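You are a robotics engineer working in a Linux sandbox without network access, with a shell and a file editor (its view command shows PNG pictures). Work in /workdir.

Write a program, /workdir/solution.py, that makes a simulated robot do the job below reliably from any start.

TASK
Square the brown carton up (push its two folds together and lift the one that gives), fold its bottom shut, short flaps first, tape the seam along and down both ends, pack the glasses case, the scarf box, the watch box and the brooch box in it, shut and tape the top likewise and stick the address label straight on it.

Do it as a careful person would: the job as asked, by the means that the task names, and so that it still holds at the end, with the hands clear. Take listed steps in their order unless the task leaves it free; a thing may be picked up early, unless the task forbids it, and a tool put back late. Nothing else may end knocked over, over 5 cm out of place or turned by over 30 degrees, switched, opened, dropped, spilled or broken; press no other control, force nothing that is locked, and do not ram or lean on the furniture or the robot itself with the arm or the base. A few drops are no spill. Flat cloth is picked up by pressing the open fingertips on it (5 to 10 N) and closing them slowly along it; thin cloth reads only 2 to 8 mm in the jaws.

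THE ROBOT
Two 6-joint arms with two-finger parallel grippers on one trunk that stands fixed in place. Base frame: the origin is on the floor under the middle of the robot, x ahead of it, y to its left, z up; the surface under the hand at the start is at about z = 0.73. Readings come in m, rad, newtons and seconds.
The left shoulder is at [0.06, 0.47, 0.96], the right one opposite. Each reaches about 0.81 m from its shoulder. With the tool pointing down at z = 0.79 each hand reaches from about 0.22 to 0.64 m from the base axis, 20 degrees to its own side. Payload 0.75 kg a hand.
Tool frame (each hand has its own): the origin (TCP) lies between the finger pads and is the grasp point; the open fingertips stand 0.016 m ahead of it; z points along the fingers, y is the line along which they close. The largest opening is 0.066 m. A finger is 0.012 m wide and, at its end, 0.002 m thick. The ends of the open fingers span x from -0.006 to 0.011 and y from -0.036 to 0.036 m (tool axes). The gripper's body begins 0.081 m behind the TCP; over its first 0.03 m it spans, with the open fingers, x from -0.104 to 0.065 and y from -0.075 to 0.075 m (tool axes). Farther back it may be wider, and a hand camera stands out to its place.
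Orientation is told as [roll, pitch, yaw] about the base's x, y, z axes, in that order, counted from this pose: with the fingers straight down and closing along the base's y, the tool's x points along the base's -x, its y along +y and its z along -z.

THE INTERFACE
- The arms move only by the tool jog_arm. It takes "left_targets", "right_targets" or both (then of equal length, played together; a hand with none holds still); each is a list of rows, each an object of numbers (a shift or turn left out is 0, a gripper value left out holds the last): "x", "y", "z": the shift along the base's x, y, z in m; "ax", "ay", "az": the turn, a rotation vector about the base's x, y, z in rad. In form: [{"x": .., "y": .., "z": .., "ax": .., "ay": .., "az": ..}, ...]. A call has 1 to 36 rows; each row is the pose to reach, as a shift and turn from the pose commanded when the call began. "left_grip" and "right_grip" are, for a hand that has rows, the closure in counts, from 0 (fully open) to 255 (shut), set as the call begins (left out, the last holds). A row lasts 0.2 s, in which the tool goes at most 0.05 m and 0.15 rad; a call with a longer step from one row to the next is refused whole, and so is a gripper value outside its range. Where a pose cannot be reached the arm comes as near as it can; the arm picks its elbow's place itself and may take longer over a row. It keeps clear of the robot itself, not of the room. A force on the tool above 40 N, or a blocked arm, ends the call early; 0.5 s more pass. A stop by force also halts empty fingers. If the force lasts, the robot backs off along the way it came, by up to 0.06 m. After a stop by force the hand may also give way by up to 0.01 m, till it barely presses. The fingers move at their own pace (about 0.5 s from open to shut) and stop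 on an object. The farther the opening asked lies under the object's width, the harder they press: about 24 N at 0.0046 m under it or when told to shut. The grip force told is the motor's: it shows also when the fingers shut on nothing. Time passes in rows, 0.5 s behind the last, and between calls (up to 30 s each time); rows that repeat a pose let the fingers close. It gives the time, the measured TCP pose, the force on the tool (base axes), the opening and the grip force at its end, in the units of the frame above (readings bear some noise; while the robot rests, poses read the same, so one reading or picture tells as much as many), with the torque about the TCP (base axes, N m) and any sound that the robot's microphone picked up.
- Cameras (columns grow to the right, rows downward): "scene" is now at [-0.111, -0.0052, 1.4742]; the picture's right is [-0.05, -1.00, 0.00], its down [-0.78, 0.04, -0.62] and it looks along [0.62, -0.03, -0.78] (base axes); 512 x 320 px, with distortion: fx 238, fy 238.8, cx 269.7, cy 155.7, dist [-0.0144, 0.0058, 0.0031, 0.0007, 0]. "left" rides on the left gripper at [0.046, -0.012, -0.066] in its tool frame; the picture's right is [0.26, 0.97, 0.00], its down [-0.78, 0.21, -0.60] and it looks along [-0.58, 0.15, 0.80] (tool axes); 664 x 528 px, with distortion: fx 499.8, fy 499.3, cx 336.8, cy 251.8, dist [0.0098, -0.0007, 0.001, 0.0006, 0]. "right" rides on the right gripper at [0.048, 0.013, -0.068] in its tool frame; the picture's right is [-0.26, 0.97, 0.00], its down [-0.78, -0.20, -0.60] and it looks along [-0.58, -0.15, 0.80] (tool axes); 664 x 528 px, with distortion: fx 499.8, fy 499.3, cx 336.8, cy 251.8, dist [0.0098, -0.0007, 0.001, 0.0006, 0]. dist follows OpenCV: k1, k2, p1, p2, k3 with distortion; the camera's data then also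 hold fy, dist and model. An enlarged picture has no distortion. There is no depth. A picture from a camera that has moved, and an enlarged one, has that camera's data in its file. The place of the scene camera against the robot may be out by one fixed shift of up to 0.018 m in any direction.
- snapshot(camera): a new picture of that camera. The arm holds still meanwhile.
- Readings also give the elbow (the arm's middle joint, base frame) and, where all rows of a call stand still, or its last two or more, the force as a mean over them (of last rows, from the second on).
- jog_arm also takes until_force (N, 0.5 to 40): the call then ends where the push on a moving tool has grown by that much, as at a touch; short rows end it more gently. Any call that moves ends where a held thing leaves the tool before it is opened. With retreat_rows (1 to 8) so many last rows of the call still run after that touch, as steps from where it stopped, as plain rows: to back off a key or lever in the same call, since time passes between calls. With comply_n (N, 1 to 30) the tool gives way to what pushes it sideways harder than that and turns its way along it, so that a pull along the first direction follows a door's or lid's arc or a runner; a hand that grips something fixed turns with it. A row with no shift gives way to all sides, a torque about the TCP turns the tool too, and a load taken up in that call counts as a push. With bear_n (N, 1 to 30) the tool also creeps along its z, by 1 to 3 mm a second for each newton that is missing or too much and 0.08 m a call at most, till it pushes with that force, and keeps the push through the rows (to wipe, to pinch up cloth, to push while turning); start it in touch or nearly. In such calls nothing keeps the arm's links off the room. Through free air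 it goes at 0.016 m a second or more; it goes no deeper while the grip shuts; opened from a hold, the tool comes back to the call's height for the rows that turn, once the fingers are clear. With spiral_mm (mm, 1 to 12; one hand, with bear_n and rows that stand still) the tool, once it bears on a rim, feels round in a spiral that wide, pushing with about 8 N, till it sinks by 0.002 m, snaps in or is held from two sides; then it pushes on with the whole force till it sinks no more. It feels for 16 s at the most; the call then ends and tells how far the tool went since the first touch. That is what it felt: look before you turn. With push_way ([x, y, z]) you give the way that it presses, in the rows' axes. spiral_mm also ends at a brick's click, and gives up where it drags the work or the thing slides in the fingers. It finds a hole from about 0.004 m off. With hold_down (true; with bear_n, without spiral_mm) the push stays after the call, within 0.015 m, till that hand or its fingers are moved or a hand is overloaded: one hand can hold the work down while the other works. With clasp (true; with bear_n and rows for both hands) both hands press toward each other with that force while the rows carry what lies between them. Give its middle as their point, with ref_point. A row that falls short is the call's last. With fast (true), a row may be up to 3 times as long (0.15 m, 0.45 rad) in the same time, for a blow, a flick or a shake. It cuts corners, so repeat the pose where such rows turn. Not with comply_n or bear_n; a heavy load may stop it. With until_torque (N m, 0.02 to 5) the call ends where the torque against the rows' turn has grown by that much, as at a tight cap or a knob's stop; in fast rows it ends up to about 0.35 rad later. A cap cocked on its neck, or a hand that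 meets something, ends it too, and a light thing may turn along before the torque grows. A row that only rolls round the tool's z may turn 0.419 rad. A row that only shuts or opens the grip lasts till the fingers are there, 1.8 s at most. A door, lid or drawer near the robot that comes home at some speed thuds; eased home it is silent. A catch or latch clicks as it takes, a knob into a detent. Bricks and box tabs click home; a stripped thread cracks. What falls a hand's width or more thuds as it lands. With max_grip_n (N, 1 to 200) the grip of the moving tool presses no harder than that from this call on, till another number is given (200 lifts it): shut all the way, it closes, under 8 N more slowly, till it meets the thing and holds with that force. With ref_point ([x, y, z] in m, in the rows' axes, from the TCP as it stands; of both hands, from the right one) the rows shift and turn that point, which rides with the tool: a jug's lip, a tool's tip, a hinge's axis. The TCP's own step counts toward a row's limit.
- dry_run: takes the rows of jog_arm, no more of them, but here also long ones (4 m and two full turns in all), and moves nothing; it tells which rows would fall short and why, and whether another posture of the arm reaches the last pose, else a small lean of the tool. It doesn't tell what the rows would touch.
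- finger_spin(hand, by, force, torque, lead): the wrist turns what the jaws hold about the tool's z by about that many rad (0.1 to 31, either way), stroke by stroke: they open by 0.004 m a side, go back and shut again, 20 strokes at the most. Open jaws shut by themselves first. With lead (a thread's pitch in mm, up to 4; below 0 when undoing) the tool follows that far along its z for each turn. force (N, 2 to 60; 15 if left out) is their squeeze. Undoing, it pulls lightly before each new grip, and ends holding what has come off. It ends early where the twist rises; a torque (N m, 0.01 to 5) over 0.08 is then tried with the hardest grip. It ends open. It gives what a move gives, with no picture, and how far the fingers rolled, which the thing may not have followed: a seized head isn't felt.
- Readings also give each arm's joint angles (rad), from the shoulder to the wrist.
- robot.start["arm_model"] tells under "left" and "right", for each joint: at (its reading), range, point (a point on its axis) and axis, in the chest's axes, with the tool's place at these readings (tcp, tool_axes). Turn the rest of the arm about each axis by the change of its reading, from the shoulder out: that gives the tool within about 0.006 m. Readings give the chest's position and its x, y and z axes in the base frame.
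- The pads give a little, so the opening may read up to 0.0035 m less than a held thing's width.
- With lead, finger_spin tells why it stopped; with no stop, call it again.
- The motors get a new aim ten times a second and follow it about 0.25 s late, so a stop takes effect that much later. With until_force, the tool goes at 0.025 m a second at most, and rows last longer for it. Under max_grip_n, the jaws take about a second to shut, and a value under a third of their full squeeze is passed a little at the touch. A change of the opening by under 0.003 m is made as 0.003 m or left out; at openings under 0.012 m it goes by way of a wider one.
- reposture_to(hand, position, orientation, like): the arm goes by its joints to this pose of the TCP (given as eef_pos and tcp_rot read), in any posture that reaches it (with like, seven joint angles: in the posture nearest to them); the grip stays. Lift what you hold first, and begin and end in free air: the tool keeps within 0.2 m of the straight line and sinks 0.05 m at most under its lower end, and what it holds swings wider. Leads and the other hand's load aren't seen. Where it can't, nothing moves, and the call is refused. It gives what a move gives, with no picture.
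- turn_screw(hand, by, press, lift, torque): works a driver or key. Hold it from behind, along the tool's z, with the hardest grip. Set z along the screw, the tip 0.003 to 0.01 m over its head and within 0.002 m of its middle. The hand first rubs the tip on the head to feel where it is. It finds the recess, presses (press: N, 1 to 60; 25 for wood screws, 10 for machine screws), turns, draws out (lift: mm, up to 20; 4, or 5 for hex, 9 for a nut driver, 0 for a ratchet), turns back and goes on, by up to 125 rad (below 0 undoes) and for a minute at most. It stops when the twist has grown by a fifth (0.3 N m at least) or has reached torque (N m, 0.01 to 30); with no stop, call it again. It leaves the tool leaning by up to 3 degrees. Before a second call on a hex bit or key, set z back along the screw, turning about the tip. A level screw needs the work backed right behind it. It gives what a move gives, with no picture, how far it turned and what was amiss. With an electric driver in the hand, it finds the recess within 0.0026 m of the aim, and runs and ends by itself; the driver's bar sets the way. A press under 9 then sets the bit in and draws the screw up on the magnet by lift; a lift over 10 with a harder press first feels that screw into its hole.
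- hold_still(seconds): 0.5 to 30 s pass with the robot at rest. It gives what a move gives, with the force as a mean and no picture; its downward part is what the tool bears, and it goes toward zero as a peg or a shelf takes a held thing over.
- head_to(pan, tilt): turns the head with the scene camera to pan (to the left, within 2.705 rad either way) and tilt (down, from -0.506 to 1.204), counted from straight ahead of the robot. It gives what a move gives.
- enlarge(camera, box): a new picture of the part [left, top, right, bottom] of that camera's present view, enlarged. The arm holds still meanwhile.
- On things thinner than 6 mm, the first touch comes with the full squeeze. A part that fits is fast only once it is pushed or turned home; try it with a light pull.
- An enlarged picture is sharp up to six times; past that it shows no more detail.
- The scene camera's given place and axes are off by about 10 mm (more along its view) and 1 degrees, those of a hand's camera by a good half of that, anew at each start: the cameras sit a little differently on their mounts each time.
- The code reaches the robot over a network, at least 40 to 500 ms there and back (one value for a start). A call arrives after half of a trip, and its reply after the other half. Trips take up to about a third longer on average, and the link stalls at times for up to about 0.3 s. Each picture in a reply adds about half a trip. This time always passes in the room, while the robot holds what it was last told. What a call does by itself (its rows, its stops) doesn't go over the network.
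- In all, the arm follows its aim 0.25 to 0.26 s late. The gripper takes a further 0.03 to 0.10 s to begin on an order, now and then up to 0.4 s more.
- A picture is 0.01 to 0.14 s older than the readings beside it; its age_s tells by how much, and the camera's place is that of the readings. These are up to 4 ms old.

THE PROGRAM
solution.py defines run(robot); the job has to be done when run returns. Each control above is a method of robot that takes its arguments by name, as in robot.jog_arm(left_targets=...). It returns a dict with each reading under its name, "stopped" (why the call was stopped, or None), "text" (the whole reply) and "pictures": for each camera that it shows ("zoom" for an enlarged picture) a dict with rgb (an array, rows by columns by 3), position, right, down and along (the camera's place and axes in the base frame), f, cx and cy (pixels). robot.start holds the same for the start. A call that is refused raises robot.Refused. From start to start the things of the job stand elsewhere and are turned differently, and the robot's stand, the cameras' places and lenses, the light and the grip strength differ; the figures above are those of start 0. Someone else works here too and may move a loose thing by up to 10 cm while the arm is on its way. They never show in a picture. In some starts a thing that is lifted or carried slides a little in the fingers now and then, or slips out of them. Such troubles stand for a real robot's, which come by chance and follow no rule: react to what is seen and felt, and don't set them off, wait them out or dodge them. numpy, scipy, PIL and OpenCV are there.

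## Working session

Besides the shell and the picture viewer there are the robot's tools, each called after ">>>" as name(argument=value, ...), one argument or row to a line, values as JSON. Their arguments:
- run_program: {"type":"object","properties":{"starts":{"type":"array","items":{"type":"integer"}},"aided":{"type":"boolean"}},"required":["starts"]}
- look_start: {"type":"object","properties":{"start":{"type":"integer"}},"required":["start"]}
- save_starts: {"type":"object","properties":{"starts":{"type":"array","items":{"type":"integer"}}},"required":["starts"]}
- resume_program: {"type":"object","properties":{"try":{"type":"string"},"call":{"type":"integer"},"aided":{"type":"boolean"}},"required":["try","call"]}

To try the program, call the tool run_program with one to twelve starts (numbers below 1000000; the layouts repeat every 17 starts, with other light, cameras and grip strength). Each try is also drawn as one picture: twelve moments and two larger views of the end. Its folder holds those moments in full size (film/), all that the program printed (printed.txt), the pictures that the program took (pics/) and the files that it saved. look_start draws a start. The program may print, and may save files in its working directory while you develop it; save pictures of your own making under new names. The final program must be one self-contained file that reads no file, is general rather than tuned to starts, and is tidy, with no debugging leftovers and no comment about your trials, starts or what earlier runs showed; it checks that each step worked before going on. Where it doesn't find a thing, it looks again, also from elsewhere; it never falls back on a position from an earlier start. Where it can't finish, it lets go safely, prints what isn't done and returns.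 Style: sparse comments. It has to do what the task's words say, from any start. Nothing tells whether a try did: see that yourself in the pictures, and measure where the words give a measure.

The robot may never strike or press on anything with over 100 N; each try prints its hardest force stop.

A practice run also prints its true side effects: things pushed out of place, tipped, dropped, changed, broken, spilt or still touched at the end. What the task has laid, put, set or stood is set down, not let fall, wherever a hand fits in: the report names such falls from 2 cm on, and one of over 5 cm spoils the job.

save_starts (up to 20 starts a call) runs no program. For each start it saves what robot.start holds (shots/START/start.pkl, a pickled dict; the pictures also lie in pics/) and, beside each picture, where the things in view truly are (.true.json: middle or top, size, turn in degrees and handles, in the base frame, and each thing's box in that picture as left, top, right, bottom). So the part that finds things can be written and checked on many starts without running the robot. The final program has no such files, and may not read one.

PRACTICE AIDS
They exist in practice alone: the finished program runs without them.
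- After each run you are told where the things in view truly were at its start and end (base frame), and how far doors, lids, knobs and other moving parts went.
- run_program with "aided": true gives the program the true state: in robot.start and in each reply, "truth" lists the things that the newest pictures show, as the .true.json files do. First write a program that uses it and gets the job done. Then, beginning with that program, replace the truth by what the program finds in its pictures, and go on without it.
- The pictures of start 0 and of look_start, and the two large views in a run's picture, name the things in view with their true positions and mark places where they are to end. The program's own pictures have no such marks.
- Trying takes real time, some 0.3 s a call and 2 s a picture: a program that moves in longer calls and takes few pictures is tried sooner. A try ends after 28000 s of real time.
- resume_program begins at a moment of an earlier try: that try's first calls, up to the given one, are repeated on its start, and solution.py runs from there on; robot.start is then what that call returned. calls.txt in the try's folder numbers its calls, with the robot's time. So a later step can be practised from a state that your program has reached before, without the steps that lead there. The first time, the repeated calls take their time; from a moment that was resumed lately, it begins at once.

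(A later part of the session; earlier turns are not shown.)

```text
truly, at the end (base frame, m): brown carton middle [0.395, -0.297, 0.782], turned 177.0 degrees; glasses case middle [0.365, 0.055, 0.748], turned -1.0 degrees; scarf box middle [0.554, 0.086, 0.745], turned -89.0 degrees; watch box middle [0.475, -0.253, 0.757], turned -3.0 degrees; brooch box middle [0.336, 0.226, 0.744], turned 38.0 degrees; address label middle [0.65, 0.115, 0.805], turned -90.0 degrees; brown carton back top flap middle [0.408, -0.092, 0.862], turned to -48.6 degrees (shut 90.0, open 0.0); brown carton back wall middle [0.407, -0.124, 0.782], turned to 88.8 degrees (shut 90.0, open 0.0); brown carton back bottom flap middle [0.405, -0.167, 0.732], turned to 90.2 degrees (shut 90.0, open 0.0); brown carton right top flap middle [0.279, -0.205, 0.872], turned to -0.0 degrees (shut 90.0, open 0.0); battery pack middle [0.392, 0.49, 0.753], turned -86.0 degrees; brown carton right wall middle [0.279, -0.205, 0.782], turned to 91.2 degrees (shut 90.0, open 0.0); brown carton right bottom flap middle [0.322, -0.208, 0.736], turned to 89.9 degrees (shut 90.0, open 0.0); brown carton left bottom flap middle [0.48, -0.213, 0.736], turned to 89.9 degrees (shut 90.0, open 0.0); brown carton left top flap middle [0.523, -0.216, 0.872], turned to 0.0 degrees (shut 90.0, open 0.0); brown carton left wall middle [0.523, -0.216, 0.782], turned to 91.2 degrees (shut 90.0, open 0.0)
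truly, parts that move: brown carton left bottom flap turns from 90 (shut) to 0 (open) degrees: 0 at the start, 0 to 147.7 on the way, 89.9 at the end; brown carton front bottom flap turns from 90 (shut) to 0 (open) degrees: 0 at the start, -1.3 to 90.3 on the way, 90.1 at the end; brown carton left wall turns from 90 (shut) to 0 (open) degrees: 2 at the start, 2 to 135 on the way, 91.2 at the end; brown carton back bottom flap turns from 90 (shut) to 0 (open) degrees: 0 at the start, -1.4 to 90.3 on the way, 90.2 at the end; brown carton back wall turns from 90 (shut) to 0 (open) degrees: 178 at the start, 45 to 178 on the way, 88.8 at the end; brown carton left top flap turns from 90 (shut) to 0 (open) degrees: 0 at the start, 0 to 0 on the way, 0 at the end; brown carton front top flap turns from 90 (shut) to 0 (open) degrees: 0 at the start, -85 to 5.2 on the way, -49.7 at the end; brown carton back top flap turns from 90 (shut) to 0 (open) degrees: 0 at the start, -83.5 to 0.5 on the way, -48.6 at the end
MARK splay cpu 1 call 244 t=518.1
FAILED in pack stopped in row 5 (right hand): the held thing left the tool; the commanded pose is now the measured one ['pack:241', 'pack_next:216', 'carry:174', 'take:128', 'line:147', 'follow:137']

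start 8: the program ran to its end; ended at 1394 s after 731 calls; force stops 0; side effects: none; picture: runs/091_start8/film.png
truly, at the start (base frame, m): brown carton middle [0.487, -0.145, 0.732], turned -90.0 degrees; glasses case middle [0.451, 0.083, 0.748], turned 80.0 degrees; brown carton inside top [0.442, -0.145, 0.818], turned -90.0 degrees; scarf box middle [0.565, 0.132, 0.745], turned 87.0 degrees; watch box middle [0.367, 0.055, 0.75], turned -88.0 degrees; brooch box middle [0.34, 0.246, 0.744], turned -116.0 degrees; address label middle [0.65, 0.115, 0.805], turned -90.0 degrees; brown carton back bottom flap middle [0.393, -0.315, 0.742], turned to 0.0 degrees (shut 90.0, open 0.0); brown carton front bottom flap middle [0.393, -0.145, 0.732], turned to 0.0 degrees (shut 90.0, open 0.0); brown carton back wall middle [0.487, -0.315, 0.742], turned to 178.0 degrees (shut 90.0, open 0.0); brown carton left bottom flap middle [0.397, -0.11, 0.739], turned to 0.0 degrees (shut 90.0, open 0.0); brown carton left wall middle [0.487, -0.11, 0.739], turned to 2.0 degrees (shut 90.0, open 0.0); brown carton back top flap middle [0.581, -0.315, 0.742], turned to 0.0 degrees (shut 90.0, open 0.0); brown carton front top flap middle [0.581, -0.145, 0.732], turned to 0.0 degrees (shut 90.0, open 0.0); brown carton left top flap middle [0.577, -0.11, 0.739], turned to 0.0 degrees (shut 90.0, open 0.0); phone bridge middle [0.567, 0.295, 0.747], turned -90.0 degrees
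truly, at the end (base frame, m): brown carton middle [0.381, -0.241, 0.782], turned 158.0 degrees; brown carton inside top [0.413, -0.16, 0.738], turned 158.0 degrees; scarf box middle [0.366, -0.18, 0.752], turned 159.0 degrees; address label middle [0.429, -0.123, 0.835], turned -111.0 degrees; battery pack middle [0.392, 0.49, 0.753], turned -86.0 degrees; purple turntable middle [0.382, 0.655, 0.739], turned -90.0 degrees; red tape gun middle [0.514, -0.562, 0.759], turned 11.0 degrees; side rail middle [0.567, 0.512, 0.747], turned -90.0 degrees; side rail middle [0.567, 0.462, 0.747], turned -90.0 degrees; light bar middle [0.567, 0.411, 0.752], turned 0.0 degrees; bar rest middle [0.567, 0.4, 0.736], turned -90.0 degrees; light bar middle [0.567, 0.359, 0.752], turned 0.0 degrees; phone bridge middle [0.567, 0.295, 0.747], turned -90.0 degrees; orange t-shirt middle [0.59, -0.809, 0.76], its own corners (two of the hem, then the upper outer ends) [[0.604, -0.843, 0.737], [0.607, -0.816, 0.731], [0.675, -0.751, 0.731], [0.489, -0.837, 0.731]], the middle of its top edge [0.572, -0.765, 0.732], 21% lying open
truly, parts that move: brown carton back bottom flap turns from 90 (shut) to 0 (open) degrees: 0 at the start, -1.5 to 90.3 on the way, 90 at the end; brown carton front bottom flap turns from 90 (shut) to 0 (open) degrees: 0 at the start, -1.3 to 90.3 on the way, 90 at the end; brown carton back wall turns from 90 (shut) to 0 (open) degrees: 178 at the start, 45 to 178 on the way, 88 at the end; brown carton left bottom flap turns from 90 (shut) to 0 (open) degrees: 0 at the start, 0 to 138.8 on the way, 89.7 at the end; brown carton left wall turns from 90 (shut) to 0 (open) degrees: 2 at the start, 2 to 135 on the way, 92 at the end; brown carton back top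 flap turns from 90 (shut) to 0 (open) degrees: 0 at the start, -81.7 to 90.3 on the way, 90.2 at the end; brown carton front top flap turns from 90 (shut) to 0 (open) degrees: 0 at the start, -84.5 to 90.3 on the way, 90.1 at the end; brown carton left top flap turns from 90 (shut) to 0 (open) degrees: 0 at the start, -1.3 to 126.2 on the way, 90 at the end
MARK label cpu 3 call 731 t=1394.1
label 0.9865808 [-1.179  0.726  0.   ] 0.34204996617631134

start 9: the program ran to its end; ended at 1229 s after 622 calls; force stops 0; side effects: carton back top is still touched; carton front top is still touched; picture: runs/091_start9/film.png
truly, at the start (base frame, m): brown carton middle [0.421, -0.106, 0.732], turned -63.0 degrees; glasses case middle [0.422, 0.194, 0.748], turned -94.0 degrees; brown carton inside top [0.381, -0.126, 0.818], turned -63.0 degrees; scarf box middle [0.526, 0.178, 0.745], turned 94.0 degrees; watch box middle [0.317, 0.079, 0.75], turned 25.0 degrees; brooch box middle [0.319, 0.221, 0.744], turned -66.0 degrees; address label middle [0.616, 0.109, 0.805], turned -83.0 degrees; brown carton left bottom flap middle [0.325, -0.115, 0.739], turned to 0.0 degrees (shut 90.0, open 0.0); brown carton front bottom flap middle [0.338, -0.148, 0.732], turned to 0.0 degrees (shut 90.0, open 0.0); brown carton left wall middle [0.405, -0.074, 0.739], turned to 2.0 degrees (shut 90.0, open 0.0); brown carton back bottom flap middle [0.414, -0.3, 0.742], turned to 0.0 degrees (shut 90.0, open 0.0); brown carton back wall middle [0.498, -0.257, 0.742], turned to 178.0 degrees (shut 90.0, open 0.0); brown carton left top flap middle [0.486, -0.034, 0.739], turned to 0.0 degrees (shut 90.0, open 0.0); brown carton front top flap middle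 [0.505, -0.063, 0.732], turned to 0.0 degrees (shut 90.0, open 0.0); brown carton back top flap middle [0.582, -0.215, 0.742], turned to 0.0 degrees (shut 90.0, open 0.0); phone bridge middle [0.517, 0.345, 0.747], turned -90.0 degrees
truly, at the end (base frame, m): brown carton middle [0.379, -0.246, 0.782], turned 156.0 degrees; scarf box middle [0.36, -0.185, 0.752], turned -24.0 degrees; address label middle [0.616, 0.109, 0.805], turned -83.0 degrees; brown carton right top flap middle [0.343, -0.136, 0.829], turned to 90.0 degrees (shut 90.0, open 0.0); brown carton right wall middle [0.304, -0.118, 0.782], turned to 90.6 degrees (shut 90.0, open 0.0); brown carton back top flap middle [0.433, -0.128, 0.833], turned to 90.3 degrees (shut 90.0, open 0.0); brown carton front top flap middle [0.396, -0.207, 0.833], turned to 90.3 degrees (shut 90.0, open 0.0); brown carton back wall middle [0.451, -0.088, 0.782], turned to 89.4 degrees (shut 90.0, open 0.0); brown carton left top flap middle [0.487, -0.199, 0.829], turned to 90.0 degrees (shut 90.0, open 0.0); brown carton left bottom flap middle [0.487, -0.199, 0.735], turned to 89.7 degrees (shut 90.0, open 0.0); orange t-shirt middle [0.54, -0.759, 0.76], its own corners (two of the hem, then the upper outer ends) [[0.553, -0.793, 0.737], [0.557, -0.766, 0.731], [0.625, -0.701, 0.731], [0.439, -0.787, 0.731]], the middle of its top edge [0.522, -0.715, 0.732], 21% lying open; red tape gun middle [0.505, -0.455, 0.759], turned 15.0 degrees; label feeder middle [0.642, 0.112, 0.767], turned -83.0 degrees
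truly, parts that move: brown carton left bottom flap turns from 90 (shut) to 0 (open) degrees: 0 at the start, 0 to 147.4 on the way, 89.7 at the end; brown carton front bottom flap turns from 90 (shut) to 0 (open) degrees: 0 at the start, -1.3 to 90.3 on the way, 90 at the end; brown carton left wall turns from 90 (shut) to 0 (open) degrees: 2 at the start, 2 to 135 on the way, 90.6 at the end; brown carton back bottom flap turns from 90 (shut) to 0 (open) degrees: 0 at the start, -1.3 to 90.3 on the way, 90 at the end; brown carton back wall turns from 90 (shut) to 0 (open) degrees: 178 at the start, 45 to 178 on the way, 89.4 at the end; brown carton left top flap turns from 90 (shut) to 0 (open) degrees: 0 at the start, 0 to 126.2 on the way, 90 at the end; brown carton front top flap turns from 90 (shut) to 0 (open) degrees: 0 at the start, -84 to 90.3 on the way, 90.3 at the end; brown carton back top flap turns from 90 (shut) to 0 (open) degrees: 0 at the start, -84.8 to 90.3 on the way, 90.3 at the end
MARK top_longs cpu 1 call 584 t=1152.5
FAILED in gun the tape gun cannot be taken ['gun:23', 'fetch_gun:89']

start 10: the program ran to its end; ended at 690 s after 337 calls; force stops 0; side effects: tape gun is still touched; picture: runs/091_start10/film.png
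truly, at the start (base frame, m): brown carton middle [0.474, -0.123, 0.732], turned -88.0 degrees; glasses case middle [0.405, 0.118, 0.748], turned -89.0 degrees; brown carton inside top [0.43, -0.125, 0.818], turned -88.0 degrees; scarf box middle [0.506, 0.125, 0.745], turned -87.0 degrees; watch box middle [0.312, 0.147, 0.75], turned -97.0 degrees; brooch box middle [0.47, 0.269, 0.744], turned 126.0 degrees; address label middle [0.632, 0.178, 0.805], turned -73.0 degrees; brown carton left bottom flap middle [0.383, -0.091, 0.739], turned to 0.0 degrees (shut 90.0, open 0.0); brown carton front bottom flap middle [0.381, -0.126, 0.732], turned to 0.0 degrees (shut 90.0, open 0.0); brown carton left wall middle [0.473, -0.088, 0.739], turned to 2.0 degrees (shut 90.0, open 0.0); brown carton back bottom flap middle [0.386, -0.296, 0.742], turned to 0.0 degrees (shut 90.0, open 0.0); brown carton back wall middle [0.48, -0.293, 0.742], turned to 178.0 degrees (shut 90.0, open 0.0); brown carton left top flap middle [0.563, -0.085, 0.739], turned to 0.0 degrees (shut 90.0, open 0.0); brown carton front top flap middle [0.568, -0.12, 0.732], turned to 0.0 degrees (shut 90.0, open 0.0); brown carton back top flap middle [0.574, -0.29, 0.742], turned to 0.0 degrees (shut 90.0, open 0.0); phone bridge middle [0.517, 0.345, 0.747], turned -90.0 degrees
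truly, at the end (base frame, m): brown carton middle [0.258, -0.185, 0.866], turned -47.0 degrees; glasses case middle [0.405, 0.118, 0.748], turned -89.0 degrees; brown carton inside top [0.321, -0.125, 0.911], turned -47.0 degrees; scarf box middle [0.506, 0.125, 0.745], turned -87.0 degrees; watch box middle [0.312, 0.147, 0.75], turned -97.0 degrees; brooch box middle [0.47, 0.269, 0.744], turned 126.0 degrees; address label middle [0.632, 0.178, 0.805], turned -73.0 degrees; brown carton back bottom flap middle [0.354, -0.097, 0.917], turned to 90.3 degrees (shut 90.0, open 0.0); brown carton back wall middle [0.386, -0.067, 0.866], turned to 91.0 degrees (shut 90.0, open 0.0); brown carton right bottom flap middle [0.376, -0.183, 0.912], turned to 91.0 degrees (shut 90.0, open 0.0); red tape gun middle [0.43, -0.23, 1.025], turned -65.0 degrees; brown carton right wall middle [0.405, -0.215, 0.866], turned to 89.0 degrees (shut 90.0, open 0.0); brown carton front bottom flap middle [0.289, -0.155, 0.917], turned to 90.1 degrees (shut 90.0, open 0.0); brown carton back top flap middle [0.386, -0.067, 0.773], turned to -0.3 degrees (shut 90.0, open 0.0); brown carton left bottom flap middle [0.267, -0.069, 0.913], turned to 90.6 degrees (shut 90.0, open 0.0); brown carton left wall middle [0.238, -0.037, 0.866], turned to 89.0 degrees (shut 90.0, open 0.0)
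truly, parts that move: brown carton left bottom flap turns from 90 (shut) to 0 (open) degrees: 0 at the start, 0 to 147.6 on the way, 90.6 at the end; brown carton front bottom flap turns from 90 (shut) to 0 (open) degrees: 0 at the start, -0.6 to 90.4 on the way, 90.1 at the end; brown carton left wall turns from 90 (shut) to 0 (open) degrees: 2 at the start, 2 to 135 on the way, 89 at the end; brown carton back bottom flap turns from 90 (shut) to 0 (open) degrees: 0 at the start, -0.7 to 90.4 on the way, 90.3 at the end; brown carton back wall turns from 90 (shut) to 0 (open) degrees: 178 at the start, 45 to 178 on the way, 91 at the end; brown carton left top flap turns from 90 (shut) to 0 (open) degrees: 0 at the start, 0 to 0 on the way, 0 at the end; brown carton front top flap turns from 90 (shut) to 0 (open) degrees: 0 at the start, 0 to 4.1 on the way, 1 at the end; brown carton back top flap turns from 90 (shut) to 0 (open) degrees: 0 at the start, -2.1 to 6.6 on the way, -0.3 at the end
MARK gun cpu 0 call 144 t=322.4
FAILED in tape stopped in row 5 (right hand): the arm was blocked; the commanded pose is now the measured one ['tape:27', 'tape_seam:256', 'strip:237', 'seam:208', 'roll:131', 'line:147', 'follow:137']

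start 11: the program ran to its end; ended at 244 s after 133 calls; force stops 1, the hardest at 42 N; side effects: carton left bottom is still touched; carton right bottom is still touched; picture: runs/091_start11/film.png
truly, at the start (base frame, m): brown carton middle [0.487, -0.145, 0.732], turned -90.0 degrees; glasses case middle [0.448, 0.16, 0.748], turned 99.0 degrees; brown carton inside top [0.442, -0.145, 0.818], turned -90.0 degrees; scarf box middle [0.549, 0.12, 0.745], turned -71.0 degrees; watch box middle [0.34, 0.099, 0.75], turned -162.0 degrees; brooch box middle [0.35, 0.181, 0.744], turned 118.0 degrees; address label middle [0.65, 0.115, 0.805], turned -90.0 degrees; brown carton left bottom flap middle [0.397, -0.11, 0.739], turned to 0.0 degrees (shut 90.0, open 0.0); brown carton front bottom flap middle [0.393, -0.145, 0.732], turned to 0.0 degrees (shut 90.0, open 0.0); brown carton left wall middle [0.487, -0.11, 0.739], turned to 2.0 degrees (shut 90.0, open 0.0); brown carton back bottom flap middle [0.393, -0.315, 0.742], turned to 0.0 degrees (shut 90.0, open 0.0); brown carton back wall middle [0.487, -0.315, 0.742], turned to 178.0 degrees (shut 90.0, open 0.0); brown carton left top flap middle [0.577, -0.11, 0.739], turned to 0.0 degrees (shut 90.0, open 0.0); brown carton front top flap middle [0.581, -0.145, 0.732], turned to 0.0 degrees (shut 90.0, open 0.0); brown carton back top flap middle [0.581, -0.315, 0.742], turned to 0.0 degrees (shut 90.0, open 0.0)
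truly, at the end (base frame, m): brown carton middle [0.34, -0.171, 0.866], turned -85.0 degrees; glasses case middle [0.448, 0.16, 0.748], turned 99.0 degrees; brown carton inside top [0.426, -0.164, 0.91], turned -85.0 degrees; scarf box middle [0.549, 0.12, 0.745], turned -71.0 degrees; watch box middle [0.34, 0.099, 0.75], turned -162.0 degrees; brooch box middle [0.35, 0.181, 0.744], turned 118.0 degrees; address label middle [0.65, 0.115, 0.805], turned -90.0 degrees; brown carton right bottom flap middle [0.436, -0.249, 0.927], turned to 69.7 degrees (shut 90.0, open 0.0); brown carton right wall middle [0.437, -0.29, 0.866], turned to 86.8 degrees (shut 90.0, open 0.0); brown carton left bottom flap middle [0.418, -0.085, 0.932], turned to 62.4 degrees (shut 90.0, open 0.0); brown carton left wall middle [0.416, -0.047, 0.866], turned to 86.8 degrees (shut 90.0, open 0.0); brown carton right top flap middle [0.436, -0.29, 0.776], turned to 0.1 degrees (shut 90.0, open 0.0); brown carton left top flap middle [0.416, -0.047, 0.776], turned to 0.0 degrees (shut 90.0, open 0.0); brown carton back bottom flap middle [0.516, -0.166, 0.959], turned to -2.7 degrees (shut 90.0, open 0.0); brown carton back wall middle [0.513, -0.166, 0.865], turned to 93.2 degrees (shut 90.0, open 0.0); brown carton front bottom flap middle [0.339, -0.171, 0.96], turned to -1.5 degrees (shut 90.0, open 0.0)
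truly, parts that move: brown carton left bottom flap turns from 90 (shut) to 0 (open) degrees: 0 at the start, 0 to 63.1 on the way, 62.4 at the end; brown carton front bottom flap turns from 90 (shut) to 0 (open) degrees: 0 at the start, -1.6 to 0 on the way, -1.5 at the end; brown carton left wall turns from 90 (shut) to 0 (open) degrees: 2 at the start, 2 to 135 on the way, 86.8 at the end; brown carton back bottom flap turns from 90 (shut) to 0 (open) degrees: 0 at the start, -2.7 to 0.2 on the way, -2.7 at the end; brown carton back wall turns from 90 (shut) to 0 (open) degrees: 178 at the start, 45 to 178 on the way, 93.2 at the end; brown carton left top flap turns from 90 (shut) to 0 (open) degrees: 0 at the start, 0 to 0 on the way, 0 at the end; brown carton front top flap turns from 90 (shut) to 0 (open) degrees: 0 at the start, 0 to 0.1 on the way, 0.1 at the end; brown carton back top flap turns from 90 (shut) to 0 (open) degrees: 0 at the start, 0 to 11.5 on the way, 11.5 at the end
MARK stand cpu 1 call 127 t=232.0
FAILED in bottom_shorts stopped in row 22 (right hand): the force on the tool passed its limit at 42 N (the readings are from after the stop); the commanded pose is now the measured one ['bottom_shorts:12', 'fold_short_flaps:299', 'follow:137']

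start 12: the program ran to its end; ended at 1275 s after 621 calls; force stops 0; side effects: carton back top is still touched; tape gun is still touched; picture: runs/091_start12/film.png
truly, at the start (base frame, m): brown carton middle [0.526, -0.181, 0.732], turned -92.0 degrees; glasses case middle [0.4, 0.048, 0.748], turned -96.0 degrees; brown carton inside top [0.481, -0.18, 0.818], turned -92.0 degrees; scarf box middle [0.484, 0.027, 0.745], turned -84.0 degrees; watch box middle [0.38, 0.186, 0.75], turned -165.0 degrees; brooch box middle [0.299, 0.089, 0.744], turned -105.0 degrees; address label middle [0.593, 0.072, 0.805], turned -73.0 degrees; brown carton left bottom flap middle [0.437, -0.143, 0.739], turned to 0.0 degrees (shut 90.0, open 0.0); brown carton front bottom flap middle [0.432, -0.178, 0.732], turned to 0.0 degrees (shut 90.0, open 0.0); brown carton left wall middle [0.527, -0.146, 0.739], turned to 2.0 degrees (shut 90.0, open 0.0); brown carton back bottom flap middle [0.426, -0.348, 0.742], turned to 0.0 degrees (shut 90.0, open 0.0); brown carton back wall middle [0.519, -0.351, 0.742], turned to 178.0 degrees (shut 90.0, open 0.0); phone bridge middle [0.517, 0.245, 0.747], turned -90.0 degrees; brown carton left top flap middle [0.617, -0.149, 0.739], turned to 0.0 degrees (shut 90.0, open 0.0); label feeder middle [0.618, 0.08, 0.767], turned -73.0 degrees
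truly, at the end (base frame, m): brown carton middle [0.362, -0.24, 0.782], turned 153.0 degrees; brown carton inside top [0.402, -0.162, 0.738], turned 153.0 degrees; scarf box middle [0.348, -0.178, 0.752], turned -27.0 degrees; address label middle [0.593, 0.072, 0.805], turned -73.0 degrees; brown carton back top flap middle [0.422, -0.124, 0.833], turned to 90.2 degrees (shut 90.0, open 0.0); brown carton back wall middle [0.442, -0.085, 0.782], turned to 89.7 degrees (shut 90.0, open 0.0); red tape gun middle [0.443, -0.191, 0.996], turned 0.0 degrees; brown carton left top flap middle [0.473, -0.198, 0.829], turned to 90.0 degrees (shut 90.0, open 0.0); brown carton right top flap middle [0.332, -0.127, 0.829], turned to 90.0 degrees (shut 90.0, open 0.0); brown carton front top flap middle [0.382, -0.201, 0.833], turned to 90.3 degrees (shut 90.0, open 0.0); brown carton right wall middle [0.294, -0.107, 0.782], turned to 90.3 degrees (shut 90.0, open 0.0); label feeder middle [0.618, 0.08, 0.767], turned -73.0 degrees; phone bridge middle [0.517, 0.245, 0.747], turned -90.0 degrees; leaflet middle [0.795, -0.24, 0.863], turned -98.0 degrees; light bar middle [0.517, 0.309, 0.752], turned 0.0 degrees
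truly, parts that move: brown carton left bottom flap turns from 90 (shut) to 0 (open) degrees: 0 at the start, 0 to 148 on the way, 89.7 at the end; brown carton front bottom flap turns from 90 (shut) to 0 (open) degrees: 0 at the start, -1.3 to 90.5 on the way, 90 at the end; brown carton left wall turns from 90 (shut) to 0 (open) degrees: 2 at the start, 2 to 135 on the way, 90.3 at the end; brown carton back bottom flap turns from 90 (shut) to 0 (open) degrees: 0 at the start, -1.3 to 90.4 on the way, 90 at the end; brown carton back wall turns from 90 (shut) to 0 (open) degrees: 178 at the start, 45 to 178 on the way, 89.7 at the end; brown carton left top flap turns from 90 (shut) to 0 (open) degrees: 0 at the start, 0 to 126.2 on the way, 90 at the end; brown carton right bottom flap turns from 90 (shut) to 0 (open) degrees: -0 at the start, -0 to 148.2 on the way, 89.7 at the end; brown carton front top flap turns from 90 (shut) to 0 (open) degrees: 0 at the start, -83.2 to 90.3 on the way, 90.3 at the end
MARK gun cpu 1 call 583 t=1197.0
FAILED in tape out of reach ['tape:27', 'tape_seam:256', 'strip:237', 'seam:207', 'make_way:190', 'line:147', 'follow:137']

start 13: the program ran to its end; ended at 975 s after 555 calls; force stops 0; side effects: tape gun is still touched; picture: runs/091_start13/film.png
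truly, at the start (base frame, m): brown carton middle [0.479, -0.192, 0.732], turned -76.0 degrees; glasses case middle [0.482, 0.044, 0.748], turned -85.0 degrees; brown carton inside top [0.436, -0.203, 0.818], turned -76.0 degrees; scarf box middle [0.558, 0.075, 0.745], turned -90.0 degrees; watch box middle [0.37, 0.037, 0.75], turned 113.0 degrees; brooch box middle [0.414, 0.268, 0.744], turned 5.0 degrees; address label middle [0.659, 0.137, 0.805], turned -87.0 degrees; purple turntable middle [0.382, 0.655, 0.739], turned -90.0 degrees; brown carton left bottom flap middle [0.383, -0.18, 0.739], turned to 0.0 degrees (shut 90.0, open 0.0); brown carton front bottom flap middle [0.388, -0.215, 0.732], turned to 0.0 degrees (shut 90.0, open 0.0); slotted post middle [0.467, 0.89, 0.817], turned -90.0 degrees; brown carton left wall middle [0.47, -0.158, 0.739], turned to 2.0 degrees (shut 90.0, open 0.0); battery pack middle [0.392, 0.49, 0.753], turned -86.0 degrees; brown carton back bottom flap middle [0.43, -0.38, 0.742], turned to 0.0 degrees (shut 90.0, open 0.0); brown carton back wall middle [0.521, -0.356, 0.742], turned to 178.0 degrees (shut 90.0, open 0.0); brown carton left top flap middle [0.557, -0.136, 0.739], turned to 0.0 degrees (shut 90.0, open 0.0)
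truly, at the end (base frame, m): brown carton middle [0.388, -0.24, 0.782], turned 156.0 degrees; brown carton inside top [0.423, -0.161, 0.738], turned 156.0 degrees; scarf box middle [0.372, -0.183, 0.752], turned 156.0 degrees; address label middle [0.659, 0.137, 0.805], turned -87.0 degrees; brown carton back top flap middle [0.445, -0.123, 0.833], turned to 90.3 degrees (shut 90.0, open 0.0); brown carton back wall middle [0.463, -0.083, 0.782], turned to 88.4 degrees (shut 90.0, open 0.0); red tape gun middle [0.464, -0.189, 0.996], turned -14.0 degrees; brown carton left top flap middle [0.498, -0.193, 0.829], turned to 90.0 degrees (shut 90.0, open 0.0); brown carton right top flap middle [0.353, -0.131, 0.829], turned to 90.0 degrees (shut 90.0, open 0.0); brown carton front top flap middle [0.405, -0.201, 0.833], turned to 90.3 degrees (shut 90.0, open 0.0); brown carton back bottom flap middle [0.445, -0.123, 0.732], turned to 90.0 degrees (shut 90.0, open 0.0); brown carton left bottom flap middle [0.498, -0.193, 0.735], turned to 89.7 degrees (shut 90.0, open 0.0); brown carton left wall middle [0.537, -0.211, 0.782], turned to 91.6 degrees (shut 90.0, open 0.0); brown carton right wall middle [0.314, -0.112, 0.782], turned to 91.6 degrees (shut 90.0, open 0.0); label feeder middle [0.685, 0.138, 0.767], turned -87.0 degrees; leaflet middle [0.78, -0.237, 0.863], turned -91.0 degrees
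truly, parts that move: brown carton left bottom flap turns from 90 (shut) to 0 (open) degrees: 0 at the start, 0 to 147.8 on the way, 89.7 at the end; brown carton front bottom flap turns from 90 (shut) to 0 (open) degrees: 0 at the start, -1.1 to 90.3 on the way, 90 at the end; brown carton left wall turns from 90 (shut) to 0 (open) degrees: 2 at the start, 2 to 135 on the way, 91.6 at the end; brown carton back bottom flap turns from 90 (shut) to 0 (open) degrees: 0 at the start, -1 to 90.3 on the way, 90 at the end; brown carton back wall turns from 90 (shut) to 0 (open) degrees: 178 at the start, 45 to 178 on the way, 88.4 at the end; brown carton left top flap turns from 90 (shut) to 0 (open) degrees: 0 at the start, -1.4 to 126.2 on the way, 90 at the end; brown carton right bottom flap turns from 90 (shut) to 0 (open) degrees: -0 at the start, -0 to 148.4 on the way, 89.9 at the end; brown carton front top flap turns from 90 (shut) to 0 (open) degrees: 0 at the start, -82.7 to 90.3 on the way, 90.3 at the end
MARK gun cpu 0 call 519 t=913.4
FAILED in tape out of reach ['tape:27', 'tape_seam:256', 'strip:237', 'seam:207', 'make_way:190', 'line:147', 'follow:137']
```

```bash
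cd /workdir && wc -l src/*.py && ls runs | tail -15 && cat dev/stub.py dev/step.py dev/job.py
```

```text
   215 src/10_geometry.py
   322 src/20_rig.py
   133 src/30_calibration.py
   125 src/40_seeing.py
   325 src/45_things.py
   408 src/50_carton.py
   262 src/60_tape.py
   242 src/70_pack.py
    81 src/80_label.py
    59 src/90_job.py
  2172 total
088_start1
089_start1
090_start1
091_start0
091_start10
091_start11
091_start12
091_start13
091_start2
091_start3
091_start4
091_start5
091_start6
091_start8
091_start9
import sys,contextlib,traceback
sys.path.insert(0,'/workdir/dev')
def run(robot):
    with open('log.txt','w',buffering=1) as f, contextlib.redirect_stdout(f):
        try:
            import step
            step.run(robot)
        except Exception: print('CRASH',traceback.format_exc()[-900:])
    L=open('log.txt').read().splitlines()
    print(*[l[:250] for l in ([l for l in L if l.startswith('MARK')][-1:]+[l for l in L if l.startswith(('FAILED','CRASH','label '))])],sep='\n')
import job
def run(robot):
    job.VERBOSE=0; job.run(robot,16)
from env import *
import env,traceback
VERBOSE=0
def run(robot,upto=99):
    rig=begin(robot); rig.verbose=VERBOSE; rig.showfit=1; rig.blocks.update(ROOM)
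    for n,t in list(rig.things.items()):
        if n in SIZES and not hasattr(t,'size'): keep(rig,Item(n,t.middle,t.yaw))
    for i,step in enumerate(env.STEPS[:upto]):
        if i<getattr(rig,'stage',0): continue
        t=time.process_time()
        try: step(rig)
        except Failed as e:
            print('FAILED in',step.__name__,e,[f'{f.name}:{f.lineno}' for f in traceback.extract_tb(e.__traceback__)[1:]]); rig.note('failed'); return
        rig.stage=i+1; mark(rig,f'{step.__name__} cpu {time.process_time()-t:.0f}')
```

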